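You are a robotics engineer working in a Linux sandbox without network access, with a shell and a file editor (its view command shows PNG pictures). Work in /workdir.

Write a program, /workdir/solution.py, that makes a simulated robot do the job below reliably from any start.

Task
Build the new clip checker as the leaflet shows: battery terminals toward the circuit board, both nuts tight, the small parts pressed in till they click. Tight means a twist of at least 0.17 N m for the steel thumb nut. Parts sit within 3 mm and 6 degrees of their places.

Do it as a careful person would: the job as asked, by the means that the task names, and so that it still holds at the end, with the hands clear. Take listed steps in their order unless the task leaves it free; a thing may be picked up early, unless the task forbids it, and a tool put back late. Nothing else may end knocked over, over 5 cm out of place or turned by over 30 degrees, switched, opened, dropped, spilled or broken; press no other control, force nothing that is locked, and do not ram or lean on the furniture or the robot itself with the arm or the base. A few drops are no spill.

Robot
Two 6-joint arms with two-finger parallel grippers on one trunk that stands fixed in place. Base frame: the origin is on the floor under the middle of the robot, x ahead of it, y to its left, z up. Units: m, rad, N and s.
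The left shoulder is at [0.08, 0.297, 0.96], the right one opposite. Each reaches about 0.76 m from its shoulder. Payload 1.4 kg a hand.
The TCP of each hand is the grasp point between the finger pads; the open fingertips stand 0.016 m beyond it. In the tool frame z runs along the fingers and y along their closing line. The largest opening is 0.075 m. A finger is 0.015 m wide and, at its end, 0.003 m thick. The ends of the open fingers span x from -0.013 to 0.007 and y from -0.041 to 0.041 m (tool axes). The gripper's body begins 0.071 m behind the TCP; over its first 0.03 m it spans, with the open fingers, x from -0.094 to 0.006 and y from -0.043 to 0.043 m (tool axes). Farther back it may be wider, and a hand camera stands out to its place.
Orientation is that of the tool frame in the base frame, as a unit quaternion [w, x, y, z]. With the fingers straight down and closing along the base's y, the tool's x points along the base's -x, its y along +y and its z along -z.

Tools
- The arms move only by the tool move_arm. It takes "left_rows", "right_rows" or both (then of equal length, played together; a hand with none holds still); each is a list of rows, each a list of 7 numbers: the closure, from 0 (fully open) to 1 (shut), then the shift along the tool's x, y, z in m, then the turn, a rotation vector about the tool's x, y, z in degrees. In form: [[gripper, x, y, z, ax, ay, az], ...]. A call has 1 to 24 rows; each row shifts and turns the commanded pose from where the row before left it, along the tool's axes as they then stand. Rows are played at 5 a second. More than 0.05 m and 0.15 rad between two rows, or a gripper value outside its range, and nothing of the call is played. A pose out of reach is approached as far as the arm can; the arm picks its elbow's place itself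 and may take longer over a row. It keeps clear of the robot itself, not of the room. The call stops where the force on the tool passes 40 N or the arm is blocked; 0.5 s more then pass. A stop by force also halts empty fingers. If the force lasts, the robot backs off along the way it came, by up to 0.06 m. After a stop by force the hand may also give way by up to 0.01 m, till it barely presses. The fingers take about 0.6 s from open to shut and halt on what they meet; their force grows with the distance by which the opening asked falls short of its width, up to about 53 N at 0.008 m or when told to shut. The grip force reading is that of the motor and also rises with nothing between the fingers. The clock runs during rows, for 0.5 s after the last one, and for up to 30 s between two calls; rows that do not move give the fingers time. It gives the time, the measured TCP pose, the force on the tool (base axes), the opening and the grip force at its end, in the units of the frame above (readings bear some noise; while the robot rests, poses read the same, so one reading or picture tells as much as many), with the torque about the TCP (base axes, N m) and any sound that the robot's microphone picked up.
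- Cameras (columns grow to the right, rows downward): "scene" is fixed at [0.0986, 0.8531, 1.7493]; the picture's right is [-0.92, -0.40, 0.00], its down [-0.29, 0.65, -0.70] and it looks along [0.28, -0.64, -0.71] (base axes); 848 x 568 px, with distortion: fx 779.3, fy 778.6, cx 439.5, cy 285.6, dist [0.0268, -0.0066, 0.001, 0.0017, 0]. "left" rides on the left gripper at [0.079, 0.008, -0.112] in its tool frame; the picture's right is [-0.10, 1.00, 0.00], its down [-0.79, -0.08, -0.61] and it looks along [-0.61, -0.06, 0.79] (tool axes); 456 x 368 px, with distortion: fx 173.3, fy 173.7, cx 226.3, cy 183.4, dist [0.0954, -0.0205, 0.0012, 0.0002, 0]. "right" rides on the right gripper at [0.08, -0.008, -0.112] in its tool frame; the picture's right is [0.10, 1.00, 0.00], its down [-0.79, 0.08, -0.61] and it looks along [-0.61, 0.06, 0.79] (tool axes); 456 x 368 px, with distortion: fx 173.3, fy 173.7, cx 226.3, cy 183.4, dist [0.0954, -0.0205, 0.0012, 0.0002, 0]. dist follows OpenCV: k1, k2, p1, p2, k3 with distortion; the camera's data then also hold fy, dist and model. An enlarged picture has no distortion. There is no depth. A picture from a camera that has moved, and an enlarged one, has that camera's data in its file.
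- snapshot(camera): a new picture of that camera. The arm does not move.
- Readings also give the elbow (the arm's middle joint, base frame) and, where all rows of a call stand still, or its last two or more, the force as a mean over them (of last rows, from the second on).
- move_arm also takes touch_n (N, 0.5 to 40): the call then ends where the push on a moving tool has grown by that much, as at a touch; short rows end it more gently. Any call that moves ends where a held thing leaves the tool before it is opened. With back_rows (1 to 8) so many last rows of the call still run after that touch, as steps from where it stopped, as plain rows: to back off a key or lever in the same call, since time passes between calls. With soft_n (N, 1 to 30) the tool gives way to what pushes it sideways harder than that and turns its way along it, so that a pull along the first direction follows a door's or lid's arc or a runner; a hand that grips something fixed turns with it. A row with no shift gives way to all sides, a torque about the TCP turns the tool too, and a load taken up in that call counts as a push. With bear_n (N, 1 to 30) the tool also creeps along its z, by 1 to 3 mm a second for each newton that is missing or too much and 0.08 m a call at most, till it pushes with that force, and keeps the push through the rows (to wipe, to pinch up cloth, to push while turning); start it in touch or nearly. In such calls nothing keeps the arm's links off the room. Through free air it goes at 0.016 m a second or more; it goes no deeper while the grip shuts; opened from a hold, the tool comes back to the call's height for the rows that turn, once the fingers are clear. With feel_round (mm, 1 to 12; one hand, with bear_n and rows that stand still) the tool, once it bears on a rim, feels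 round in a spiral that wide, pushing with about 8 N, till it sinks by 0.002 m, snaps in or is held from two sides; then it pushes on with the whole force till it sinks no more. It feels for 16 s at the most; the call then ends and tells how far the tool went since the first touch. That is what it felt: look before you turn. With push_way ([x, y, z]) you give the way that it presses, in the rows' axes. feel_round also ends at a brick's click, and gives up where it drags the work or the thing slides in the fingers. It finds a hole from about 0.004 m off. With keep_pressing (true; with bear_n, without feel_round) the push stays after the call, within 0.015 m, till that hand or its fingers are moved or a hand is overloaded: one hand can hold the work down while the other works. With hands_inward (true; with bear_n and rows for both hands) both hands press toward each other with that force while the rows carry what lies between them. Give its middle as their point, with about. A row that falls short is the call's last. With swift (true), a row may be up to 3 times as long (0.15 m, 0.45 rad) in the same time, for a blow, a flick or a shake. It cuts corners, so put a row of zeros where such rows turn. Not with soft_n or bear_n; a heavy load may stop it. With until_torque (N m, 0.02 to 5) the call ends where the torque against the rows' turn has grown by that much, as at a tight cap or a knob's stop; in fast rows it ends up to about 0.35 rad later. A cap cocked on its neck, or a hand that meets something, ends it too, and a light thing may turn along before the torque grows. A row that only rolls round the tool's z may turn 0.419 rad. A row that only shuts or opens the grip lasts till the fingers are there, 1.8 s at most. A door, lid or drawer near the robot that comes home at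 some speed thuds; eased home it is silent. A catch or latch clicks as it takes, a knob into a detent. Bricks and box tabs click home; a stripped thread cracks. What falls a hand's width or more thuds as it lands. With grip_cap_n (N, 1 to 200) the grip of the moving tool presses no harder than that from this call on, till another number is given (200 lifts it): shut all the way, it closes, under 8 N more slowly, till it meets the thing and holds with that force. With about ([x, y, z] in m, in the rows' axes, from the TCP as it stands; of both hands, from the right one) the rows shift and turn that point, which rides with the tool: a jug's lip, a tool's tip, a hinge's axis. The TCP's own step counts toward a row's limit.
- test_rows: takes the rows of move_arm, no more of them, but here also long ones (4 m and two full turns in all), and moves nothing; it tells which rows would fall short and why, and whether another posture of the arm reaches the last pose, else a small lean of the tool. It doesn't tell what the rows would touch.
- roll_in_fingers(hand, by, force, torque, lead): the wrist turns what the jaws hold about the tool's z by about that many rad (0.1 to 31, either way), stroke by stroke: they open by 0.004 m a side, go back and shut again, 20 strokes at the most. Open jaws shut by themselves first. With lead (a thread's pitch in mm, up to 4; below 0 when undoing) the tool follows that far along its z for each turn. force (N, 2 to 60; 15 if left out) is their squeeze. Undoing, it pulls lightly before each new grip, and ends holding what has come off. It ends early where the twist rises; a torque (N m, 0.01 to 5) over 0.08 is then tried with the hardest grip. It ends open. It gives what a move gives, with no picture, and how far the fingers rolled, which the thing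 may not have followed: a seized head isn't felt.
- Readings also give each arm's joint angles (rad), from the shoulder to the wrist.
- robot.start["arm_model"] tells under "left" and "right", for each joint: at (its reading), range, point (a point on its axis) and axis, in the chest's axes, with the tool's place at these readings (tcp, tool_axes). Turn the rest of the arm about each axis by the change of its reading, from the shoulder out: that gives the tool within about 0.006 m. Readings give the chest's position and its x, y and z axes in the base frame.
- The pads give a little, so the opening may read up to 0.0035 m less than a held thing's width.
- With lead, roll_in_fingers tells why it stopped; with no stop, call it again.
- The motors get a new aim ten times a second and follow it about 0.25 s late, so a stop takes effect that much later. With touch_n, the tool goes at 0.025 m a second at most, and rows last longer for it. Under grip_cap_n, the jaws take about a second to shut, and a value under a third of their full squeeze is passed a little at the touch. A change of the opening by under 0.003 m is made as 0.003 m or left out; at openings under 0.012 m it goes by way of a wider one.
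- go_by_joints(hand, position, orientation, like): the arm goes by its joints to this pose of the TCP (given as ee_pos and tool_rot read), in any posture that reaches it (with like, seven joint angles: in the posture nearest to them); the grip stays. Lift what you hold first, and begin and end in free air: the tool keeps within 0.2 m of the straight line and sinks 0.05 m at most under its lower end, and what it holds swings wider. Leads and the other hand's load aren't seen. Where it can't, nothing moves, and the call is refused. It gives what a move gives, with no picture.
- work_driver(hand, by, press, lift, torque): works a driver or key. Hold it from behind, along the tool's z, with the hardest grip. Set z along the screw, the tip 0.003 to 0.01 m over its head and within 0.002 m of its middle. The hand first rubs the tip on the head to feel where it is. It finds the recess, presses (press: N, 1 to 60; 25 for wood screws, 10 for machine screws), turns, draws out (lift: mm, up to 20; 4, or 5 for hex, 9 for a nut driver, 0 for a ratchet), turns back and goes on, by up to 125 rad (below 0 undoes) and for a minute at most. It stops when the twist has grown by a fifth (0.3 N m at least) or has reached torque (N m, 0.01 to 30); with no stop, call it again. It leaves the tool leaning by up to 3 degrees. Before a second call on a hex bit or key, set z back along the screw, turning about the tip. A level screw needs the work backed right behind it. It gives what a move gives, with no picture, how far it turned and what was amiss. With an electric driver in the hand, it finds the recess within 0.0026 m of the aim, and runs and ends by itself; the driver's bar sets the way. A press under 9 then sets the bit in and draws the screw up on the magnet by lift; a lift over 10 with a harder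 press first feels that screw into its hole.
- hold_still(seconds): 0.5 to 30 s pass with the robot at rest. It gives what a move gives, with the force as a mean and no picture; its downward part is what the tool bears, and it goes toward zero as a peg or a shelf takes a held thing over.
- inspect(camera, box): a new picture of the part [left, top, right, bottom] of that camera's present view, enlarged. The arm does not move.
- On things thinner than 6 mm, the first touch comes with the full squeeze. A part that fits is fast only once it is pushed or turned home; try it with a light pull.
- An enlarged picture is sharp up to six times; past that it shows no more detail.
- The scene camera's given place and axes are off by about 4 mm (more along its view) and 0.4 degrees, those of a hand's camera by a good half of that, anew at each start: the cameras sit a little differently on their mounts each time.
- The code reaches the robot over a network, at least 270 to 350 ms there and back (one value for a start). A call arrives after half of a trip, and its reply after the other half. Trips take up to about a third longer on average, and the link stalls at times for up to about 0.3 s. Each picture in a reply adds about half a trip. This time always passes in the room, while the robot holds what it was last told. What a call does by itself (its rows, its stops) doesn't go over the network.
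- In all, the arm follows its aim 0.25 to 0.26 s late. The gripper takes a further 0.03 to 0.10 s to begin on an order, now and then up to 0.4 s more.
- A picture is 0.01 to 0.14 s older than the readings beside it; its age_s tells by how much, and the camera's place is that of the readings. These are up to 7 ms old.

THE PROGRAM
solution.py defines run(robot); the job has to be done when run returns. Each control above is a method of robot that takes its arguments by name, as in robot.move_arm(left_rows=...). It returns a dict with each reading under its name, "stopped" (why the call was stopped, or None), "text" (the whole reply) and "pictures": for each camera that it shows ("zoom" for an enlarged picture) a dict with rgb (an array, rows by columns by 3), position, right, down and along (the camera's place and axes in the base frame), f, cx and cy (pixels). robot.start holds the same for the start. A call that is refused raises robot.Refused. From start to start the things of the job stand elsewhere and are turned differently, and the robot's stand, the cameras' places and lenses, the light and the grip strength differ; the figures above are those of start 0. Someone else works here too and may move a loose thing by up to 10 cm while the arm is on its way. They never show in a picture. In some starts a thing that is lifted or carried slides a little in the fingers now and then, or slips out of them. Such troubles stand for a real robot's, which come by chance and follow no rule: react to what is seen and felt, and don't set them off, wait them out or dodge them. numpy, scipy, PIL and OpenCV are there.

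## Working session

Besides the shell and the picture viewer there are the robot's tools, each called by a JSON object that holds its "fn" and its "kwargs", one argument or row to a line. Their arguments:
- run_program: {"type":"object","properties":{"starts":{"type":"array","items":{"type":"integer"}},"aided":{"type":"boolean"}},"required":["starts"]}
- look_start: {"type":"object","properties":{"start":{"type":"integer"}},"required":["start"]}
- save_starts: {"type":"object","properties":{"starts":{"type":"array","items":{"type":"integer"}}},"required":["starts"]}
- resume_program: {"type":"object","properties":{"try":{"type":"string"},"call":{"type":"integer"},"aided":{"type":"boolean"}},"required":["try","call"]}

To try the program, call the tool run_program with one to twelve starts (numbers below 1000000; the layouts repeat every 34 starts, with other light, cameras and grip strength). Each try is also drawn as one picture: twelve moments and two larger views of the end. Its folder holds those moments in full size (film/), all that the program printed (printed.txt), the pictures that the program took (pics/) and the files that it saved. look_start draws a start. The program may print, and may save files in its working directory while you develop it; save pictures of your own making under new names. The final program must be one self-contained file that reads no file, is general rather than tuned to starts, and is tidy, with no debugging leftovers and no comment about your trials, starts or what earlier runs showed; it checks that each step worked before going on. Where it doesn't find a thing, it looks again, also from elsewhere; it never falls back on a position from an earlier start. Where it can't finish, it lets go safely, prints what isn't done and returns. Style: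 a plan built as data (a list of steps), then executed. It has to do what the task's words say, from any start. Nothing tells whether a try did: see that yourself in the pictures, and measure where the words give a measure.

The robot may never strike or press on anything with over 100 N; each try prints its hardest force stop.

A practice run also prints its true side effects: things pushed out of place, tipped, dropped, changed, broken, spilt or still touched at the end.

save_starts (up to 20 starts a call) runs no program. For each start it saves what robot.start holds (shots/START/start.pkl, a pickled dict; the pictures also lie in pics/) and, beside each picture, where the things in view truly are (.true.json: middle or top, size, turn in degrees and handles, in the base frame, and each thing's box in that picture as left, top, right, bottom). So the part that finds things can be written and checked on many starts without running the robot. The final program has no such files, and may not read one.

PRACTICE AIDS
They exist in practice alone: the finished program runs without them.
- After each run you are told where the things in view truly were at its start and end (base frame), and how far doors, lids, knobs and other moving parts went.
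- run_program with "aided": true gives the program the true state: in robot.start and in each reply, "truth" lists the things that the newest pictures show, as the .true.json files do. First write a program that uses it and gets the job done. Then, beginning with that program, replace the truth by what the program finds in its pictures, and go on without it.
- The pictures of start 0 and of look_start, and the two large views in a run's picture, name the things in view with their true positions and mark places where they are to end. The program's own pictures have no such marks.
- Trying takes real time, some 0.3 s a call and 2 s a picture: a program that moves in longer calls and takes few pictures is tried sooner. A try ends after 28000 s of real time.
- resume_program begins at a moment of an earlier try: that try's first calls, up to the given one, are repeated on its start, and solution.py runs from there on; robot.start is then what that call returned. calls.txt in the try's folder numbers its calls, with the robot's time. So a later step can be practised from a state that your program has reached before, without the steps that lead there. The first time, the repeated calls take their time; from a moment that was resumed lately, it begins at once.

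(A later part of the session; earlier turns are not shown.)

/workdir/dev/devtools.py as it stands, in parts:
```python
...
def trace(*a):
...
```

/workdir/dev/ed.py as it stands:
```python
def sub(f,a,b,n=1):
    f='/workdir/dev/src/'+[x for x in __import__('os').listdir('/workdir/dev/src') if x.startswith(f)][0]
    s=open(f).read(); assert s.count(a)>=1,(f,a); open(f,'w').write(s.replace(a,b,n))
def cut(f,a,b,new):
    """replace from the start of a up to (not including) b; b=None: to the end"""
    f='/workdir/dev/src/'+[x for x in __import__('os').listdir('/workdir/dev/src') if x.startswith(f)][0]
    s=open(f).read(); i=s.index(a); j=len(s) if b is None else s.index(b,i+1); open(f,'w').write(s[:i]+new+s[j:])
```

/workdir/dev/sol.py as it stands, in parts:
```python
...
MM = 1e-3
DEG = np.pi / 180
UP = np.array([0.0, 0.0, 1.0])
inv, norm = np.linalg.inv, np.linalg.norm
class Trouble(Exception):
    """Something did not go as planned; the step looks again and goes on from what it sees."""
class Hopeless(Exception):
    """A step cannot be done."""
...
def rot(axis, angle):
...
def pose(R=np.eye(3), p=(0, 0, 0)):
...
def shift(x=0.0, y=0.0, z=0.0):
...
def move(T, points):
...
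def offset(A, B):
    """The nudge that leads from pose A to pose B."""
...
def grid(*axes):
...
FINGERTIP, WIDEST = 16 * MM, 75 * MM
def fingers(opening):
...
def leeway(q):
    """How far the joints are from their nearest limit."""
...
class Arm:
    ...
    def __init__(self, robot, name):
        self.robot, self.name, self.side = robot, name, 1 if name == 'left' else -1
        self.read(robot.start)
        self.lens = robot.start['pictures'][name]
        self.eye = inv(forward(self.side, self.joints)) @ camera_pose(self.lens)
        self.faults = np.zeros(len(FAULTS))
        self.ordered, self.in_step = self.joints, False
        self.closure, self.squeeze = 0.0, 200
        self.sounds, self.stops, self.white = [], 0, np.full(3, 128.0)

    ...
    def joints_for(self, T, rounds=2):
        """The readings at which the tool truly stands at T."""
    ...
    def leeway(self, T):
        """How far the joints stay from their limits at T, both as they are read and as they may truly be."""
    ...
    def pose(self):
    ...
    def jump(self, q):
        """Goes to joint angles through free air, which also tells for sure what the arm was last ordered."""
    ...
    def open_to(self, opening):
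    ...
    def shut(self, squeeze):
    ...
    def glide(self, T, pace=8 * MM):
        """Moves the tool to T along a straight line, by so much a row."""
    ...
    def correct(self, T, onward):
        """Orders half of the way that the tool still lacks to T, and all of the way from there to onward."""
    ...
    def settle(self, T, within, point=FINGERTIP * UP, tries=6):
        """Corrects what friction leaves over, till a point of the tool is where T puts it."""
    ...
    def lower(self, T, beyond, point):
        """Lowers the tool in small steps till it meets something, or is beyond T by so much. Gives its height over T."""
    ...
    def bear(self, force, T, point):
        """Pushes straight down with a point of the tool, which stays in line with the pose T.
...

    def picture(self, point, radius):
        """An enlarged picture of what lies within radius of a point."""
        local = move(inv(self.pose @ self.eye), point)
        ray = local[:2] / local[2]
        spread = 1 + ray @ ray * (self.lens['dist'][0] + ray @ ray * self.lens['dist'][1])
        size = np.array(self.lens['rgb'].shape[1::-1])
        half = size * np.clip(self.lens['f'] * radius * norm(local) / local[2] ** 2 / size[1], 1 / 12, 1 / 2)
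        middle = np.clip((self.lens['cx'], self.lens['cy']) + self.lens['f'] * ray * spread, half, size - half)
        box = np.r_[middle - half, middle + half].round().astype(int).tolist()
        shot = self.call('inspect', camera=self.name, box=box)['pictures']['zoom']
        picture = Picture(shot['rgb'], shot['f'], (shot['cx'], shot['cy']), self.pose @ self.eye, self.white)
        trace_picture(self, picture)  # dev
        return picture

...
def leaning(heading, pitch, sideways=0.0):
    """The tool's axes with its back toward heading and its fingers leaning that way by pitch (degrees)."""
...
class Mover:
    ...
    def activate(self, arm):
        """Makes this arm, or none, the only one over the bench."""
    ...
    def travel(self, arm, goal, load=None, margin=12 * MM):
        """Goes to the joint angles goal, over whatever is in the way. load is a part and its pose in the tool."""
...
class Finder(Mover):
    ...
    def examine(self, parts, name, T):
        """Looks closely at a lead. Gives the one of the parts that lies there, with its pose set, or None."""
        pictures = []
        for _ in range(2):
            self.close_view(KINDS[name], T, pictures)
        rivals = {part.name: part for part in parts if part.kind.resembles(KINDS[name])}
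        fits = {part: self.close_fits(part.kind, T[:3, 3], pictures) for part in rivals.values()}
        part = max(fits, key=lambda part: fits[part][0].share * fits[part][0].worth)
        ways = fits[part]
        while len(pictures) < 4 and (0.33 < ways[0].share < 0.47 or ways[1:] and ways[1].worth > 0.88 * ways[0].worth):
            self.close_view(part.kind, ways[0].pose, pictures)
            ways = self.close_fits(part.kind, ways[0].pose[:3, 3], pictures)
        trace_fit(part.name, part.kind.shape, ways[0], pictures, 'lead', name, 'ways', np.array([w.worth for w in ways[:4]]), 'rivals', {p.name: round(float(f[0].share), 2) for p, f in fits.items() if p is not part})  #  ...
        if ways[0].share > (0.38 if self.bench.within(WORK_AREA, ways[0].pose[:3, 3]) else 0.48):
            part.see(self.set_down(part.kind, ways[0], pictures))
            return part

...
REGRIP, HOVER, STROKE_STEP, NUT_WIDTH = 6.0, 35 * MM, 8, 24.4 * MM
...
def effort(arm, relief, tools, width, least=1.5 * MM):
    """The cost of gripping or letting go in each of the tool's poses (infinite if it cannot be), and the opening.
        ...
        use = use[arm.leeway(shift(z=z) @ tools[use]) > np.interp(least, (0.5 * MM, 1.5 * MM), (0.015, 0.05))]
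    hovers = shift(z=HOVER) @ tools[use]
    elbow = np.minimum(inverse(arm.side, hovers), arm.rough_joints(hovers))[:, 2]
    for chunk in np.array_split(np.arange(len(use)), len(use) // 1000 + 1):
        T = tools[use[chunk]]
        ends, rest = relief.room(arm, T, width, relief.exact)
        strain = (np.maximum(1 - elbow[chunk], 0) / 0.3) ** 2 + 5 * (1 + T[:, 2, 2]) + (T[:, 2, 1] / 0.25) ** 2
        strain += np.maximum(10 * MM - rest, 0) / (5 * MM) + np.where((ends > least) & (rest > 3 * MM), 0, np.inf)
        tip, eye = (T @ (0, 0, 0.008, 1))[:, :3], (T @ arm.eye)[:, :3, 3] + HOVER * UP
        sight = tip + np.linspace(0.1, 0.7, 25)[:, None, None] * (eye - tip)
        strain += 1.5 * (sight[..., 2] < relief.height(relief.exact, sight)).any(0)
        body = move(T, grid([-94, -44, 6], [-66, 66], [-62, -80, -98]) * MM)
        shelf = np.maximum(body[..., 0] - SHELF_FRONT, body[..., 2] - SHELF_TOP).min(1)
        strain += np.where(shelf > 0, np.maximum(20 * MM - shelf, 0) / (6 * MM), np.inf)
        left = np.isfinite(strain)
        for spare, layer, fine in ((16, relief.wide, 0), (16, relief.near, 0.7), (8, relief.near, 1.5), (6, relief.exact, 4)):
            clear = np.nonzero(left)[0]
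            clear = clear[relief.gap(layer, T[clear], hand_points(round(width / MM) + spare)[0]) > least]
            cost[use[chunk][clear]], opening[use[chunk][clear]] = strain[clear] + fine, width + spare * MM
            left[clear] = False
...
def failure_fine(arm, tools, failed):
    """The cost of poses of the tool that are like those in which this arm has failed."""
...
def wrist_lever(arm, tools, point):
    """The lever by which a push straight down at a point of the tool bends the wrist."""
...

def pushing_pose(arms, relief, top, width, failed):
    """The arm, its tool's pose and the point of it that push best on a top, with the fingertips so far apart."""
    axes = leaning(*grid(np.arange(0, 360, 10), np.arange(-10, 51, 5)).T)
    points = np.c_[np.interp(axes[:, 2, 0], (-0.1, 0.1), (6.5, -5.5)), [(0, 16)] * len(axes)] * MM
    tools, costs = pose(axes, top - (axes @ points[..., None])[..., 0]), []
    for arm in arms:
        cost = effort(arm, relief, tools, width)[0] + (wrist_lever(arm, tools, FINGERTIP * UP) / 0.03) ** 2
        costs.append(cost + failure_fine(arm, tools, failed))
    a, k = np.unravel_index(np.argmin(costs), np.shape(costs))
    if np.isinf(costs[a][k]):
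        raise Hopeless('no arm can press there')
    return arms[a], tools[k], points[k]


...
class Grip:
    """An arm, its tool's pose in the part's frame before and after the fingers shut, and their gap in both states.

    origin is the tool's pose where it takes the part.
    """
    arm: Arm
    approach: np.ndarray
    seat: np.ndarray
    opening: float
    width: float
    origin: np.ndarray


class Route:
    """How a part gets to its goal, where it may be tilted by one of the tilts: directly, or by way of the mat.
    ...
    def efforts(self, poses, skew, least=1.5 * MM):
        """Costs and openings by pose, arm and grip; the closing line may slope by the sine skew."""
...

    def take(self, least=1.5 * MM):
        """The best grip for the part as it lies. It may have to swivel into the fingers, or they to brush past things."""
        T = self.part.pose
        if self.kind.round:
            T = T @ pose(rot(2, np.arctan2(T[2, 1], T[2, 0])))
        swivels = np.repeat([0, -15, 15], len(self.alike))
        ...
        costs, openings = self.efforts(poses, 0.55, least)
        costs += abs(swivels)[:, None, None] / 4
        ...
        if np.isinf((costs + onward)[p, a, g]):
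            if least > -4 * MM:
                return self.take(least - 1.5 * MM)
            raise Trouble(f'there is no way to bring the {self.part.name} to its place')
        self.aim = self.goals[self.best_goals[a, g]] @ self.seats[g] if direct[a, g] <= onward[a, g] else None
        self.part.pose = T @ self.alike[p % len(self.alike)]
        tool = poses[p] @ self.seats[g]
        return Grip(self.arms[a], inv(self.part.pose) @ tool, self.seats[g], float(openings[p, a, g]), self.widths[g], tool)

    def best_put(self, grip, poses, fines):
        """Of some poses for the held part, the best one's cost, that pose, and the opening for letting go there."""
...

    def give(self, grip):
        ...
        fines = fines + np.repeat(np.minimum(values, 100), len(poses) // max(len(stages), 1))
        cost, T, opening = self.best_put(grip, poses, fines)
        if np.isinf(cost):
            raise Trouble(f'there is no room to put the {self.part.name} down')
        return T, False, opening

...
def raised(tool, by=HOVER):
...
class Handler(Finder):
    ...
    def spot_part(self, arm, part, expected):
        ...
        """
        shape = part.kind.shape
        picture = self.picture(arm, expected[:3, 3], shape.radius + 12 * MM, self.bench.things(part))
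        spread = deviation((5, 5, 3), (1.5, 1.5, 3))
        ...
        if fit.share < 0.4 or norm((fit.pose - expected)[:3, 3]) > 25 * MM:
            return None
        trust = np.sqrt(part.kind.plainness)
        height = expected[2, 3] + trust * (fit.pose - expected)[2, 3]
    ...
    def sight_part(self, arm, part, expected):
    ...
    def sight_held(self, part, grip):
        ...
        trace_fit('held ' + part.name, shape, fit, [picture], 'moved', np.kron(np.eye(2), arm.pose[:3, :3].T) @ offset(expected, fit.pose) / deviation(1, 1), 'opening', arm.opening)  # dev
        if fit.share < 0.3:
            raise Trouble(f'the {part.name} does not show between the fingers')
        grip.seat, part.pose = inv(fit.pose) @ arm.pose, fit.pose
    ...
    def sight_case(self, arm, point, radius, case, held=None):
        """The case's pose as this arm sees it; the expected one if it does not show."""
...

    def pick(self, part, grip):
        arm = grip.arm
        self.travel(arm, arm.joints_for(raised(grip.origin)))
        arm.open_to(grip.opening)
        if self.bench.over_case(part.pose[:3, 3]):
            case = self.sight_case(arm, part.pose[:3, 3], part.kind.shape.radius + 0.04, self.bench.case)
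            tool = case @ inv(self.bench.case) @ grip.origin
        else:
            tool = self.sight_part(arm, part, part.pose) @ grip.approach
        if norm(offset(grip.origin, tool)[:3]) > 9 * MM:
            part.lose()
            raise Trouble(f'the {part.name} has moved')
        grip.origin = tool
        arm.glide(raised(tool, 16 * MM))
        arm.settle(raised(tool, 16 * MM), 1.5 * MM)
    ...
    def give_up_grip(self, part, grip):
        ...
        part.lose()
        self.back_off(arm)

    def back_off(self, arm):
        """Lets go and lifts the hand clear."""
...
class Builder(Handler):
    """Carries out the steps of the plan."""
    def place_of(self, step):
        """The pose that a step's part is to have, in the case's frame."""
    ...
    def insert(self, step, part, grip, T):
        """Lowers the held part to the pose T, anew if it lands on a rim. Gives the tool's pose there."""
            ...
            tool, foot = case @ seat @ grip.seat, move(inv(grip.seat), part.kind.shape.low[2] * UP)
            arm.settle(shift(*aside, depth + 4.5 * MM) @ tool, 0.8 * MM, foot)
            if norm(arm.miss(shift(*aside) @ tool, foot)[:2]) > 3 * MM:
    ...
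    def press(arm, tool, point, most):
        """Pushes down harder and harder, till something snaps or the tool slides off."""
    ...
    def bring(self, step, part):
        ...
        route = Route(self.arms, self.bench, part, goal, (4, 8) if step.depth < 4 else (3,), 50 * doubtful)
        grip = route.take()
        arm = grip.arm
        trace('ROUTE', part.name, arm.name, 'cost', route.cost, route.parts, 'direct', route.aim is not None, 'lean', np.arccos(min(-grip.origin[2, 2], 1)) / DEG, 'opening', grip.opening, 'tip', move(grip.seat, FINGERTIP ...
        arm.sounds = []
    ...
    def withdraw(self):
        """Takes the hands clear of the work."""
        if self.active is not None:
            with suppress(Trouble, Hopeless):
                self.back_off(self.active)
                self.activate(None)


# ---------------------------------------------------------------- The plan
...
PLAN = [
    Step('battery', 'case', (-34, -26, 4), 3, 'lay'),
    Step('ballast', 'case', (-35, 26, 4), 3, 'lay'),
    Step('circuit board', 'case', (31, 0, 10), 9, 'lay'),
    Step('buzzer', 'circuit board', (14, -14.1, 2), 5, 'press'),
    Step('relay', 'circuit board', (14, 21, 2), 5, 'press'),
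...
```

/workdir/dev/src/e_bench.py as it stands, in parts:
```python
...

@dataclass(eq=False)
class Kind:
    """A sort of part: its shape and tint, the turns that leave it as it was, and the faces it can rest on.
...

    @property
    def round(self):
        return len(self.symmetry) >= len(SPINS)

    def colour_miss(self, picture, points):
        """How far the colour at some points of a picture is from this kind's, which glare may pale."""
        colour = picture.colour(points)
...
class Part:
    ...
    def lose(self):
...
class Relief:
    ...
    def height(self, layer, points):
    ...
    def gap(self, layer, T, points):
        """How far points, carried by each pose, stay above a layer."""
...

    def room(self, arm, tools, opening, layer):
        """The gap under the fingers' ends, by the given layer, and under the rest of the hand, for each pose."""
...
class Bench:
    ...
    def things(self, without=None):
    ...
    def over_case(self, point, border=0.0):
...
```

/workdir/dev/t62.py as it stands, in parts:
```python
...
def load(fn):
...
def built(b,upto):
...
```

```bash
cd /workdir/dev; cat > /tmp/e1.py <<'EOF'
from ed import *
# relief sight line helper
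sub('e_','''    def room(self, arm, tools, opening, layer):''','''    def hides(self, points, eyes):
        """Whether something stands between points and the eyes that look at them."""
        sight = points + np.linspace(0.1, 0.7, 25)[:, None, None] * (eyes - points)
        return (sight[..., 2] < self.height(self.exact, sight)).any(0)

    def room(self, arm, tools, opening, layer):''')
sub('e_','''    def colour_miss(self, picture, points):''','''    @property
    def fingertip_gap(self):
        """How far apart the fingers are when they bear on the part's top."""
        return 0.45 * min(self.grip) * MM if self.round else 0.45 * min(self.grip[:2]) * MM

    def colour_miss(self, picture, points):''')
sub('e_','''        return 0.45 * min(self.grip) * MM if self.round else 0.45 * min(self.grip[:2]) * MM''','''        return 0.45 * min(self.grip[:2]) * MM''')
sub('h_','''        tip, eye = (T @ (0, 0, 0.008, 1))[:, :3], (T @ arm.eye)[:, :3, 3] + HOVER * UP
        sight = tip + np.linspace(0.1, 0.7, 25)[:, None, None] * (eye - tip)
        strain += 1.5 * (sight[..., 2] < relief.height(relief.exact, sight)).any(0)
''','''        strain += 2.5 * relief.hides((T @ (0, 0, 0.008, 1))[:, :3], (T @ arm.eye)[:, :3, 3] + HOVER * UP)
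''')
cut('h_','def pushing_pose(','@dataclass\nclass Grip','''def bearing_poses(top):
    """Poses of the tool in which the fingertips bear on a top with their lowest edge, and the middle of that edge."""
    axes = leaning(*grid(np.arange(0, 360, 10), np.arange(-10, 51, 5)).T)
    points = np.c_[np.interp(axes[:, 2, 0], (-0.1, 0.1), (6.5, -5.5)), [(0, 16)] * len(axes)] * MM
    return pose(axes, top - (axes @ points[..., None])[..., 0]), points


def pushing_pose(arms, relief, part):
    """The arm, its tool's pose and the point of it that push best on the top of an upright part."""
    tools, points = bearing_poses(part.pose[:3, 3] + (part.kind.shape.high[2] - 0.5 * MM) * UP)
    costs = [effort(arm, relief, tools, part.kind.fingertip_gap)[0] + failure_fine(arm, tools, part.failed)
             + (wrist_lever(arm, tools, FINGERTIP * UP) / 0.03) ** 2 for arm in arms]
    a, k = np.unravel_index(np.argmin(costs), np.shape(costs))
    if np.isinf(costs[a][k]):
        raise Hopeless('no arm can press there')
    return arms[a], tools[k], points[k]


''')
sub('h_','''    def take(self, least=1.5 * MM):
        """The best grip for the part as it lies. It may have to swivel into the fingers, or they to brush past things."""
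''','''    def take(self, least):
        """The best grip for the part as it lies, or None. It may have to swivel into the fingers.

        least is the gap to be kept under the fingers; below zero, they may brush past things.
        """
''')
sub('h_','''            if least > -4 * MM:
                return self.take(least - 1.5 * MM)
            raise Trouble(f'there is no way to bring the {self.part.name} to its place')
''','''            return None
''')
sub('h_','''    def best_put(self, grip, poses, fines):''','''    def drag(self):
        """How to draw the part by its top to where it can be gripped, or None.

        Gives the arm, its tool's pose, the point of it that bears on the part, and the way.
        """
        T, kind, relief, options = self.part.pose, self.kind, self.relief, []
        tools, points = bearing_poses(np.r_[T[:2, 3], move(T, kind.shape.points)[:, 2].max() - 0.5 * MM])
        for heading, length in grid(np.arange(0, 360, 20) * DEG, np.array([22, 32, 50, 80, 115]) * MM):
            direction = rot(2, heading)[:, 0]
            path = shift(*np.outer(direction, np.arange(length, 0, -7 * MM)))
            if abs(relief.gap(relief.near, path @ T, kind.shape.points)).max() > 2 * MM:
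                continue
            rolling = kind.round * norm(np.cross(direction, T[:3, 2])) * abs(tools[:, :3, 1] @ T[:3, 2])
            gripping = (self.efforts(path[0] @ T @ self.alike, 0.55)[0] + self.flaws).min()
            for arm in self.arms if np.isfinite(gripping) else ():
                costs = np.max([effort(arm, relief, step @ tools, kind.fingertip_gap, 0.5 * MM)[0]
                                for step in [*path[::2], np.eye(4)]], 0)
                costs += failure_fine(arm, tools, self.part.failed) + 12 * rolling ** 2 + gripping + length / (15 * MM)
                k = np.argmin(costs)
                options.append((costs[k], arm, tools[k], points[k], length * direction))
        cost, *drag = min(options, key=lambda option: option[0], default=[np.inf])
        self.cost = cost  # dev
        return drag if np.isfinite(cost) else None

    def best_put(self, grip, poses, fines):''')
sub('h_','''        cost, T, opening = self.best_put(grip, poses, fines)
        if np.isinf(cost):
            raise Trouble(f'there is no room to put the {self.part.name} down')
        return T, False, opening''','''        for drop in (0, 3 * MM):
            cost, T, opening = self.best_put(grip, shift(z=drop) @ poses, fines)
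            if np.isfinite(cost):
                return T, False, opening
        raise Trouble(f'there is no room to put the {self.part.name} down')''')
sub('d_','''    def picture(self, point, radius):''','''    def drag(self, T, way, point):
        """Goes along a level way from the pose T and keeps bearing down, till it is held up or slides off."""
        stops = shift(*np.linspace(0, way, int(norm(way) / (3 * MM)) + 2).T) @ T
        for stop in range(len(stops) - 1):
            miss = self.miss(stops[stop], point)
            trace('    drag', miss * 1e3, 'F', self.force, 'lag', (self.ordered - self.joints) * 1e3)  # dev
            if norm(miss * (1, 1, 2)) > 16 * MM:
                break
            self.correct(*shift(z=miss[2]) @ stops[stop:stop + 2])

    def picture(self, point, radius):''')
sub('d_','''        self.ordered, self.in_step = self.joints, False
        self.closure, self.squeeze = 0.0, 200''','''        self.home, self.ordered, self.in_step = self.joints, self.joints, False
        self.closure, self.squeeze = 0.0, 200''')
sub('i_','''        if fit.share < 0.3:
            raise Trouble(f'the {part.name} does not show between the fingers')''','''        if fit.share < 0.24:
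            raise Trouble(f'the {part.name} does not show between the fingers')''')
sub('i_','''    def pick(self, part, grip):
        arm = grip.arm
        self.travel(arm, arm.joints_for(raised(grip.origin)))
        arm.open_to(grip.opening)
        if self.bench.over_case(part.pose[:3, 3]):
            case = self.sight_case(arm, part.pose[:3, 3], part.kind.shape.radius + 0.04, self.bench.case)
            tool = case @ inv(self.bench.case) @ grip.origin
        else:
            tool = self.sight_part(arm, part, part.pose) @ grip.approach
        if norm(offset(grip.origin, tool)[:3]) > 9 * MM:
            part.lose()
            raise Trouble(f'the {part.name} has moved')
        grip.origin = tool
''','''    def approach(self, part, arm, tool, opening, height):
        """Goes to above a pose of the tool at a part. Gives that pose, set right by sight.

        The case stands in for a part that is in it or hidden behind it.
        """
        bench, point = self.bench, part.pose[:3, 3]
        self.travel(arm, arm.joints_for(raised(tool, height)))
        arm.open_to(opening)
        hidden = bench.relief(part).hides(point, (arm.pose @ arm.eye)[:3, 3]).any()
        if bench.over_case(point, 0.07 * hidden):
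            seen = self.sight_case(arm, point, part.kind.shape.radius + 0.04, bench.case) @ inv(bench.case) @ tool
        else:
            seen = self.sight_part(arm, part, part.pose) @ inv(part.pose) @ tool
        if norm(offset(tool, seen)[:3]) > 9 * MM:
            part.lose()
            raise Trouble(f'the {part.name} has moved')
        return seen

    def touch(self, part, arm, tool, point):
        """Lowers the fingertips onto a part's top. Gives the tool's pose as aimed at, and whether they met the top."""
        part.failed.append((arm, tool))
        tool = self.approach(part, arm, tool, part.kind.fingertip_gap + 2 * MM, 20 * MM)
        arm.glide(raised(tool, 6 * MM), 5 * MM)
        arm.settle(raised(tool, 6 * MM), 1 * MM, point)
        return tool, arm.lower(tool, 5 * MM, point) > -5 * MM

    def drag_clear(self, part, arm, tool, point, way):
        """Draws a part along a way by its top, and forgets where it is."""
        tool, met = self.touch(part, arm, tool, point)
        part.pose = shift(*way * met) @ part.pose
        part.lose()
        if met:
            arm.bear(4, tool, point)
            arm.drag(tool, way, point)
        arm.bear(0, arm.pose, point)
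        self.back_off(arm)

    def pick(self, part, grip):
        arm = grip.arm
        tool = grip.origin = self.approach(part, arm, grip.origin, grip.opening, HOVER)
''')
sub('h_','''    """An arm, its tool's pose in the part's frame before and after the fingers shut, and their gap in both states.

    origin is the tool's pose where it takes the part.
    """
    arm: Arm
    approach: np.ndarray
''','''    """An arm, its tool's pose in the held part's frame, and the gap of the fingers before and after they shut.

    origin is the tool's pose where it takes the part.
    """
    arm: Arm
''')
sub('h_','''        tool = poses[p] @ self.seats[g]
        return Grip(self.arms[a], inv(self.part.pose) @ tool, self.seats[g], float(openings[p, a, g]), self.widths[g], tool)''','''        return Grip(self.arms[a], self.seats[g], float(openings[p, a, g]), self.widths[g], poses[p] @ self.seats[g])''')
sub('j_','''arm.settle(shift(*aside, depth + 4.5 * MM) @ tool, 0.8 * MM, foot)''','''arm.settle(shift(*aside, depth + 4.5 * MM) @ tool, 0.8 * MM, foot, 10)''')
sub('j_','''        grip = route.take()
        arm = grip.arm
''','''        grip = route.take(1.5 * MM) or route.take(0)
        drag = grip is None and len(part.failed) < 5 and not self.bench.over_case(part.pose[:3, 3]) and route.drag()
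        if drag:
            trace('DRAG', part.name, drag[0].name, 'cost', route.cost, 'lean', np.arccos(-drag[1][2, 2]) / DEG, 'way', drag[3] * 1e3)  # dev
            self.drag_clear(part, *drag)
            return False
        grip = grip or route.take(-1.5 * MM) or route.take(-3 * MM) or route.take(-4.5 * MM)
        if grip is None:
            part.lose()
            raise Trouble(f'there is no way to bring the {part.name} to its place')
        arm = grip.arm
''')
cut('j_','''        shape = part.kind.shape
        top, opening =''','''        self.back_off(arm)
        if not arm.snapped:''','''        arm, tool, point = pushing_pose(self.arms, self.bench.relief(part), part)
        arm.sounds = []
        tool, met = self.touch(part, arm, tool, point)
        if met:
            self.press(arm, tool, point, 36)
        with suppress(Trouble):
            arm.bear(0, arm.pose, point)
''')
sub('j_','''        if self.active is not None:
            with suppress(Trouble, Hopeless):
                self.back_off(self.active)
                self.activate(None)''','''        if self.active is not None:
            with suppress(Trouble, Hopeless):
                self.back_off(self.active)
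                self.activate(None)
                for arm in self.arms:
                    arm.jump(arm.home)''')
sub('g_','0.33 < ways[0].share < 0.47 or','0.33 < ways[0].share < 0.52 or')
EOF
PYTHONPATH=. python3 /tmp/e1.py; python3 build.py lib; grep -n "approach\|\.take(" m2.py sv.py | head; cat m2.py | head -80
```

```text
2193 lines
"""dry run of all steps with stubbed vision: m2.py START.."""
import os,sys,time; sys.path.insert(0,'/workdir/dev')
from m1 import *
import sol,pickle; os.makedirs(f'/tmp/m/p{os.getpid()}',exist_ok=True); os.chdir(f'/tmp/m/p{os.getpid()}')
class Dry(Builder):
    def spot_part(s,arm,part,expected): return expected
    def sight_held(s,part,grip): part.pose=grip.arm.pose@inv(grip.seat)
    def spot_case(s,*a): return Fit(s.bench.case,.5,1000,0,0)
    def measure(s,part,expected): part.pose=expected
    def pick(s,part,grip): s.robot.width=grip.width-1.5e-3; super().pick(part,grip)
    def screw_down(s,step,part): s.robot.width=0.0225; s.robot.strokes=0; return super().screw_down(step,part)
    def insert(s,step,part,grip,T): s.robot.snap=step.part!='rocker'; r=super().insert(step,part,grip,T); return r
    def push_home(s,step,part): s.robot.snap=True; s.robot.width=0; return super().push_home(step,part)
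    def find_again(s,part): raise Hopeless('lost '+part.name)
class M(Mock):
    width=0; snap=False; strokes=0
    def move_arm(s,**k):
        r=Mock.move_arm(s,**k); r['text']='heard: snap' if s.snap else ''; r['stopped']=None
        for h in ('left','right'): r[h+'_gripper_width']=max(r[h+'_gripper_width'],s.width)
        if 'until_torque' in k:
            s.strokes+=1
            if s.strokes>3: r['stopped']='the torque grew'
        return r
low=Arm.lower
Arm.lower=lambda s,T,beyond,point: low(s,T,0.0005,point)
for st in map(int,sys.argv[1:]):
    open('log.txt','w'); m=M(st); m.mounts={h:inv(m.T[h])@camera_pose(m.start['pictures'][h]) for h in m.T}
    F=Dry(m,Bench([Part(s.part) for s in PLAN])); load_state(F,f'/workdir/dry/{st}.pkl'); F.active=F.arms[0]; out=[]
    for step in PLAN:
        t=time.time(); n=m.rows
        try: F.carry_out(step); out.append(f'{step.part[:6]} {m.rows-n}r {time.time()-t:.0f}s')
        except Hopeless as e:
            out.append(f'{step.part} FAIL {e}'); p=F.choose(step); F.bench.build_in(p,F.place_of(step))
    F.withdraw(); print(st,' | '.join(out),flush=True); os.rename('log.txt',f'/tmp/m/log{st}.txt')
```

```bash
cd /workdir/dev; cat > t64.py <<'EOF'
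from t62 import *
import time
for fn,name,upto in (('/workdir/runs/033_start12/state/11.pkl','red lens',0),('/workdir/dry/5.pkl','orange lens',13)):
    b,arms=load(fn); built(b,upto); part=[p for p in b.parts if p.name==name][0]; T=part.pose
    print(name,'in case frame',move(inv(b.case),T[:3,3])*1e3,'axis',T[:3,2],'at',T[:3,3])
    step=[s for s in PLAN if s.part==name][0]; F=Builder.__new__(Builder); F.bench=b
    t=time.time(); r=Route(arms,b,part,b.case@F.place_of(step),(3,),0)
    print([r.take(l*MM) is not None for l in (1.5,0,-1.5,-3,-4.5)],time.time()-t)
    for k in range(3):
        t=time.time(); d=r.drag()
        if d is None: print('no drag'); break
        print(d[0].name,'cost',r.cost,'lean',np.arccos(-d[1][2,2])/DEG,'y',d[1][:3,1],'way',d[3]*1e3,'q',d[0].joints_for(d[1]),time.time()-t)
        part.failed.append((d[0],d[1]))
EOF
python3 t64.py
```

```text
red lens in case frame [44.11 79.48  6.99] axis [-0.23 -0.97  0.  ] at [ 0.59 -0.11  0.76]
[False, False, False, False, False] 6.8684468269348145
right cost 13.507990846048974 lean 25.000000000000004 y [-0.17  0.98  0.  ] way [ 16.   -27.71   0.  ] q [0.36 1.06 1.03 0.6  1.66 0.24] 0.354276180267334
right cost 16.249274838551543 lean 25.000000000000004 y [0.17 0.98 0.  ] way [ 25.  -43.3   0. ] q [0.38 1.1  0.95 0.69 1.81 0.58] 0.3724019527435303
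right cost 16.747308447113284 lean 25.000000000000004 y [-0.5   0.87  0.  ] way [ 25.  -43.3   0. ] q [ 0.34  1.07  1.02  0.61  1.5  -0.1 ] 0.39906811714172363
orange lens in case frame [ 9.85 86.79  6.99] axis [-0.99  0.15  0.  ] at [0.64 0.02 0.76]
[False, False, False, False, False] 6.064925670623779
no drag
```

```bash
cd /workdir/dev; cat > t65.py <<'EOF'
from t62 import *
import time
fn,name,upto='/workdir/dry/5.pkl','orange lens',13
b,arms=load(fn); built(b,upto); part=[p for p in b.parts if p.name==name][0]; T=part.pose
print(T[:3,3],b.case[:3,3],[a.faults[:6] for a in arms],[a.faults[18:21] for a in arms])
step=[s for s in PLAN if s.part==name][0]; F=Builder.__new__(Builder); F.bench=b
r=Route(arms,b,part,b.case@F.place_of(step),(3,),0); kind=part.kind; relief=r.relief
for heading,length in grid(np.arange(0,360,20)*DEG,np.array([22,32,50,80,115])*MM):
    d=rot(2,heading)[:,0]; path=shift(*np.outer(d,np.arange(length,0,-7*MM)))
    if abs(relief.gap(relief.near,path@T,kind.shape.points)).max()>2*MM: continue
    print(round(heading/DEG),length,[(r.efforts(path[0]@T@r.alike,0.55,l)[0]+r.flaws).min().round(1) for l in (1.5*MM,0)])
for off in (0,3,5):
  for dz in (0.5,):
    tools,points=bearing_poses(np.r_[T[:2,3]+(off*MM,0),move(T,kind.shape.points)[:,2].max()-dz*MM])
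    for arm in arms:
        lee=arm.leeway(tools); lee2=arm.leeway(shift(z=HOVER)@tools); ends,rest=relief.room(arm,tools,kind.fingertip_gap,relief.exact)
        ok=(lee>0.0)
        print(off,arm.name,ok.sum(),[(np.round(grid(np.arange(0,360,10),np.arange(-10,51,5))[k]).tolist(),round(lee[k],3),round(lee2[k],3),round(ends[k]*1e3,1),round(rest[k]*1e3,1)) for k in np.nonzero(ok)[0][np.argsort(-np.minimum(ends,rest)[ok])][:5]])
EOF
python3 t65.py; python3 - <<'EOF'
import sys; sys.path.insert(0,'/workdir/dev')
from tr import *
print([t for t in things(5) if 'orange' in str(t)] if isinstance(things(5),list) else {k:v for k,v in things(5).items() if 'orange' in k})
EOF
```

```text
[0.64 0.02 0.76] [0.56 0.03 0.75] [array([-0.  , -0.01,  0.01,  0.  , -0.01, -0.04]), array([-0.02,  0.01, -0.01,  0.05,  0.01,  0.02])] [array([ 0.,  0., -0.]), array([0.  , 0.01, 0.  ])]
0 0.022 [np.float64(inf), np.float64(inf)]
0 0.032 [np.float64(inf), np.float64(inf)]
20 0.022 [np.float64(inf), np.float64(inf)]
20 0.032 [np.float64(inf), np.float64(inf)]
40 0.022 [np.float64(inf), np.float64(inf)]
40 0.032 [np.float64(inf), np.float64(inf)]
60 0.022 [np.float64(inf), np.float64(inf)]
60 0.032 [np.float64(inf), np.float64(inf)]
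60 0.05 [np.float64(inf), np.float64(inf)]
80 0.022 [np.float64(inf), np.float64(inf)]
80 0.032 [np.float64(inf), np.float64(inf)]
80 0.05 [np.float64(inf), np.float64(inf)]
80 0.08 [np.float64(inf), np.float64(inf)]
80 0.115 [np.float64(5.8), np.float64(4.0)]
100 0.022 [np.float64(inf), np.float64(inf)]
100 0.032 [np.float64(inf), np.float64(inf)]
100 0.05 [np.float64(inf), np.float64(inf)]
120 0.022 [np.float64(inf), np.float64(inf)]
240 0.022 [np.float64(inf), np.float64(inf)]
260 0.022 [np.float64(inf), np.float64(inf)]
260 0.032 [np.float64(inf), np.float64(inf)]
280 0.022 [np.float64(inf), np.float64(inf)]
280 0.032 [np.float64(inf), np.float64(inf)]
280 0.05 [np.float64(inf), np.float64(inf)]
280 0.08 [np.float64(inf), np.float64(inf)]
280 0.115 [np.float64(inf), np.float64(inf)]
300 0.022 [np.float64(inf), np.float64(inf)]
300 0.032 [np.float64(inf), np.float64(inf)]
300 0.05 [np.float64(inf), np.float64(inf)]
320 0.022 [np.float64(inf), np.float64(inf)]
320 0.032 [np.float64(inf), np.float64(inf)]
340 0.022 [np.float64(inf), np.float64(inf)]
340 0.032 [np.float64(inf), np.float64(inf)]
0 left 19 [([320, 40], np.float64(0.263), np.float64(0.094), np.float64(13.5), np.float64(-0.8)), ([300, 45], np.float64(0.192), np.float64(-0.02), np.float64(13.5), np.float64(-5.1)), ([310, 45], np.float64(0.454), np.float64(0.413), np.float64(13.5), np.float64(-5.1)), ([300, 50], np.float64(0.492), np.float64(0.462), np.float64(13.5), np.float64(-6.6)), ([350, 40], np.float64(0.229), np.float64(-0.02), np.float64(13.5), np.float64(-8.3))]
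0 right 12 [([50, 45], np.float64(0.149), np.float64(-0.02), np.float64(13.5), np.float64(-1.6)), ([40, 45], np.float64(0.379), np.float64(0.316), np.float64(13.5), np.float64(-2.2)), ([60, 50], np.float64(0.319), np.float64(0.259), np.float64(13.5), np.float64(-4.1)), ([50, 50], np.float64(0.559), np.float64(0.531), np.float64(13.5), np.float64(-4.2)), ([30, 45], np.float64(0.435), np.float64(0.383), np.float64(13.5), np.float64(-13.5))]
3 left 18 [([320, 40], np.float64(0.146), np.float64(-0.02), np.float64(13.5), np.float64(-0.8)), ([300, 50], np.float64(0.455), np.float64(0.423), np.float64(13.5), np.float64(-4.1)), ([310, 45], np.float64(0.415), np.float64(0.372), np.float64(13.5), np.float64(-5.1)), ([320, 45], np.float64(0.526), np.float64(0.491), np.float64(13.5), np.float64(-13.5)), ([350, 40], np.float64(0.074), np.float64(-0.02), np.float64(13.5), np.float64(-15.8))]
3 right 11 [([40, 45], np.float64(0.315), np.float64(0.235), np.float64(13.5), np.float64(-2.2)), ([60, 50], np.float64(0.234), np.float64(0.137), np.float64(13.5), np.float64(-4.1)), ([50, 50], np.float64(0.518), np.float64(0.487), np.float64(13.5), np.float64(-4.2)), ([20, 45], np.float64(0.347), np.float64(0.278), np.float64(13.5), np.float64(-13.5)), ([30, 45], np.float64(0.382), np.float64(0.322), np.float64(13.5), np.float64(-13.5))]
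5 left 16 [([310, 45], np.float64(0.388), np.float64(0.342), np.float64(13.5), np.float64(-5.1)), ([320, 45], np.float64(0.503), np.float64(0.467), np.float64(13.5), np.float64(-13.5)), ([300, 50], np.float64(0.429), np.float64(0.396), np.float64(13.5), np.float64(-16.0)), ([310, 50], np.float64(0.604), np.float64(0.581), np.float64(13.5), np.float64(-16.0)), ([340, 40], np.float64(0.219), np.float64(-0.02), np.float64(13.5), np.float64(-18.6))]
5 right 10 [([40, 45], np.float64(0.263), np.float64(0.156), np.float64(13.5), np.float64(-2.2)), ([50, 50], np.float64(0.488), np.float64(0.456), np.float64(13.5), np.float64(-4.1)), ([60, 50], np.float64(0.149), np.float64(-0.02), np.float64(13.5), np.float64(-4.1)), ([20, 45], np.float64(0.303), np.float64(0.219), np.float64(13.5), np.float64(-13.5)), ([30, 45], np.float64(0.342), np.float64(0.273), np.float64(13.5), np.float64(-13.5))]
[{'name': 'orange lamp lens', 'centre': [0.644, 0.02, 0.757], 'size': [0.014, 0.014, 0.018], 'yaw': 82.0, 'tilt': 90, 'foot_top_z': [0.749, 0.765], 'box': [310, 319, 325, 331]}]
```

```bash
cd /workdir/dev; python3 t62.py 2>&1 | sed 's/np.float64//g' | cut -c1-330
```

```text
red lens in case frame [44.11 79.48  6.99] axis [-0.23 -0.97  0.  ] at [ 0.59 -0.11  0.76]
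0 left 0.05 []
0 left 0.0 []
0 right 0.05 [((0.4), (0.014), (1.2), 'lean', 35, 'hover lee', (0.49), array([ 0.25,  1.15,  0.94,  0.74,  1.05, -0.94])), ((0.5), (0.018000000000000002), (2.5), 'lean', 30, 'hover lee', (0.72), array([0.4 , 1.05, 1.13, 0.51, 1.88, 0.63]))]
0 right 0.0 [((0.4), (0.014), (1.2), 'lean', 35, 'hover lee', (0.49), array([ 0.25,  1.15,  0.94,  0.74,  1.05, -0.94])), ((0.5), (0.018000000000000002), (2.5), 'lean', 30, 'hover lee', (0.72), array([0.4 , 1.05, 1.13, 0.51, 1.88, 0.63]))]
-15 left 0.05 [((0.2), (0.018000000000000002), (2.5), 'lean', 45, 'hover lee', (0.07), array([0.68, 1.45, 0.48, 0.48, 1.68, 0.14]))]
-15 left 0.0 [((0.3), (0.018000000000000002), (2.5), 'lean', 45, 'hover lee', (-0.07), array([0.68, 1.49, 0.39, 0.52, 1.68, 0.14]))]
-15 right 0.05 [((0.5), (0.014), (1.3), 'lean', 35, 'hover lee', (0.74), array([ 0.27,  1.05,  1.15,  0.48,  1.15, -0.64])), ((0.4), (0.018000000000000002), (2.5), 'lean', 30, 'hover lee', (0.54), array([0.42, 1.11, 0.99, 0.68, 1.99, 0.91]))]
-15 right 0.0 [((0.5), (0.014), (1.3), 'lean', 35, 'hover lee', (0.74), array([ 0.27,  1.05,  1.15,  0.48,  1.15, -0.64])), ((0.4), (0.018000000000000002), (2.5), 'lean', 30, 'hover lee', (0.54), array([0.42, 1.11, 0.99, 0.68, 1.99, 0.91]))]
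15 left 0.05 []
15 left 0.0 []
15 right 0.05 [((0.3), (0.014), (0.8), 'lean', 15, 'hover lee', (0.16), array([0.3 , 1.03, 1.15, 0.69, 1.65, 1.9 ])), ((0.4), (0.018000000000000002), (2.5), 'lean', 30, 'hover lee', (0.81), array([0.38, 1.01, 1.21, 0.4 , 1.75, 0.37]))]
15 right 0.0 [((0.3), (0.014), (0.8), 'lean', 15, 'hover lee', (0.16), array([0.3 , 1.03, 1.15, 0.69, 1.65, 1.9 ])), ((0.4), (0.018000000000000002), (2.5), 'lean', 30, 'hover lee', (0.81), array([0.38, 1.01, 1.21, 0.4 , 1.75, 0.37]))]
-30 left 0.05 [((0.3), (0.018000000000000002), (2.5), 'lean', 45, 'hover lee', (0.02), array([ 0.64,  1.47,  0.44,  0.49,  1.47, -0.07]))]
-30 left 0.0 [((0.3), (0.018000000000000002), (2.5), 'lean', 45, 'hover lee', (0.02), array([ 0.64,  1.47,  0.44,  0.49,  1.47, -0.07]))]
-30 right 0.05 [((0.5), (0.014), (1.2), 'lean', 35, 'hover lee', (0.91), array([ 0.29,  0.98,  1.31,  0.3 ,  1.29, -0.38])), ((0.3), (0.018000000000000002), (2.5), 'lean', 30, 'hover lee', (-0.02), array([0.44, 1.23, 0.74, 0.93, 2.07, 1.2 ]))]
-30 right 0.0 [((0.5), (0.014), (1.2), 'lean', 35, 'hover lee', (0.91), array([ 0.29,  0.98,  1.31,  0.3 ,  1.29, -0.38])), ((0.3), (0.018000000000000002), (2.5), 'lean', 30, 'hover lee', (-0.02), array([0.44, 1.23, 0.74, 0.93, 2.07, 1.2 ]))]
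30 left 0.05 []
30 left 0.0 []
30 right 0.05 [((0.4), (0.014), (0.9), 'lean', 15, 'hover lee', (0.59), array([ 0.44,  1.1 ,  1.02,  0.74,  1.62, -1.36])), ((0.5), (0.018000000000000002), (2.5), 'lean', 30, 'hover lee', (0.84), array([0.35, 0.99, 1.24, 0.36, 1.61, 0.12]))]
30 right 0.0 [((0.4), (0.014), (0.9), 'lean', 15, 'hover lee', (0.59), array([ 0.44,  1.1 ,  1.02,  0.74,  1.62, -1.36])), ((0.5), (0.018000000000000002), (2.5), 'lean', 30, 'hover lee', (0.84), array([0.35, 0.99, 1.24, 0.36, 1.61, 0.12]))]
-45 left 0.05 []
-45 left 0.0 []
-45 right 0.05 [((0.8), (0.014), (1.3), 'lean', 20, 'hover lee', (-0.02), array([ 0.34,  1.22,  0.74,  0.82,  1.51, -0.13]))]
-45 right 0.0 [((0.8), (0.014), (1.3), 'lean', 20, 'hover lee', (-0.02), array([ 0.34,  1.22,  0.74,  0.82,  1.51, -0.13]))]
45 left 0.05 [((0.2), (0.014), (1.2), 'lean', 50, 'hover lee', (0.25), array([ 0.59,  1.4 ,  0.63,  0.33,  1.23, -0.27]))]
45 left 0.0 [((0.2), (0.014), (1.2), 'lean', 50, 'hover lee', (0.25), array([ 0.59,  1.4 ,  0.63,  0.33,  1.23, -0.27]))]
45 right 0.05 [((0.5), (0.014), (1.0), 'lean', 15, 'hover lee', (0.43), array([0.25, 1.15, 0.91, 0.81, 1.51, 1.34])), ((0.5), (0.018000000000000002), (2.5), 'lean', 30, 'hover lee', (0.84), array([ 0.33,  0.99,  1.24,  0.38,  1.47, -0.13]))]
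45 right 0.0 [((0.5), (0.014), (1.0), 'lean', 15, 'hover lee', (0.43), array([0.25, 1.15, 0.91, 0.81, 1.51, 1.34])), ((0.5), (0.018000000000000002), (2.5), 'lean', 30, 'hover lee', (0.84), array([ 0.33,  0.99,  1.24,  0.38,  1.47, -0.13]))]
orange lens in case frame [ 9.85 86.79  6.99] axis [-0.99  0.15  0.  ] at [0.64 0.02 0.76]
0 left 0.05 [((0.5), (0.014), (1.2), 'lean', 40, 'hover lee', (-0.02), array([0.49, 1.35, 0.62, 0.51, 1.79, 0.31]))]
0 left 0.0 [((0.5), (0.014), (1.2), 'lean', 40, 'hover lee', (-0.02), array([0.49, 1.35, 0.62, 0.51, 1.79, 0.31]))]
0 right 0.05 []
0 right 0.0 []
-15 left 0.05 [((0.5), (0.014), (1.2), 'lean', 40, 'hover lee', (0.3), array([0.46, 1.3 , 0.72, 0.42, 1.61, 0.08]))]
-15 left 0.0 [((0.5), (0.014), (1.2), 'lean', 40, 'hover lee', (0.3), array([0.46, 1.3 , 0.72, 0.42, 1.61, 0.08]))]
-15 right 0.05 []
-15 right 0.0 []
15 left 0.05 [((0.3), (0.014), (1.8), 'lean', 45, 'hover lee', (0.24), array([0.54, 1.33, 0.68, 0.46, 2.02, 0.54]))]
15 left 0.0 [((0.3), (0.014), (1.8), 'lean', 45, 'hover lee', (0.24), array([0.54, 1.33, 0.68, 0.46, 2.02, 0.54]))]
15 right 0.05 [((0.3), (0.014), (1.8), 'lean', 45, 'hover lee', (-0.02), array([0.57, 1.32, 0.7 , 0.33, 1.87, 0.31]))]
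15 right 0.0 [((0.3), (0.014), (1.8), 'lean', 45, 'hover lee', (-0.02), array([0.57, 1.32, 0.7 , 0.33, 1.87, 0.31]))]
-30 left 0.05 [((0.6), (0.014), (2.3), 'lean', 40, 'hover lee', (-0.02), array([ 0.42,  1.34,  0.63,  0.49,  1.42, -0.15]))]
-30 left 0.0 [((0.6), (0.014), (2.3), 'lean', 40, 'hover lee', (-0.02), array([ 0.42,  1.34,  0.63,  0.49,  1.42, -0.15]))]
-30 right 0.05 [((0.4), (0.018000000000000002), (2.5), 'lean', 45, 'hover lee', (-0.02), array([ 0.45,  1.33,  0.68,  0.35,  1.24, -0.36]))]
-30 right 0.0 [((0.4), (0.018000000000000002), (2.5), 'lean', 45, 'hover lee', (-0.02), array([ 0.45,  1.33,  0.68,  0.35,  1.24, -0.36]))]
30 left 0.05 []
30 left 0.0 []
30 right 0.05 [((0.4), (0.014), (1.6), 'lean', 50, 'hover lee', (0.61), array([0.54, 1.21, 0.99, 0.02, 1.67, 0.08]))]
30 right 0.0 [((0.4), (0.014), (1.6), 'lean', 50, 'hover lee', (0.61), array([0.54, 1.21, 0.99, 0.02, 1.67, 0.08]))]
-45 left 0.05 [((0.3), (0.014), (1.2), 'lean', 45, 'hover lee', (0.36), array([ 0.38,  1.3 ,  0.76,  0.38,  1.19, -0.37]))]
-45 left 0.0 [((0.3), (0.014), (1.2), 'lean', 45, 'hover lee', (0.36), array([ 0.38,  1.3 ,  0.76,  0.38,  1.19, -0.37]))]
-45 right 0.05 [((0.4), (0.018000000000000002), (2.5), 'lean', 45, 'hover lee', (0.39), array([ 0.49,  1.25,  0.84,  0.21,  1.45, -0.13]))]
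-45 right 0.0 [((0.4), (0.018000000000000002), (2.5), 'lean', 45, 'hover lee', (0.39), array([ 0.49,  1.25,  0.84,  0.21,  1.45, -0.13]))]
45 left 0.05 [((0.4), (0.018000000000000002), (2.5), 'lean', 45, 'hover lee', (0.4), array([ 0.38,  1.28,  0.8 ,  0.36,  1.19, -0.37]))]
45 left 0.0 [((0.4), (0.018000000000000002), (2.5), 'lean', 45, 'hover lee', (0.4), array([ 0.38,  1.28,  0.8 ,  0.36,  1.19, -0.37]))]
45 right 0.05 [((0.5), (0.014), (1.3), 'lean', 45, 'hover lee', (0.41), array([ 0.49,  1.26,  0.85,  0.21,  1.45, -0.13]))]
45 right 0.0 [((0.5), (0.014), (1.3), 'lean', 45, 'hover lee', (0.41), array([ 0.49,  1.26,  0.85,  0.21,  1.45, -0.13]))]
```

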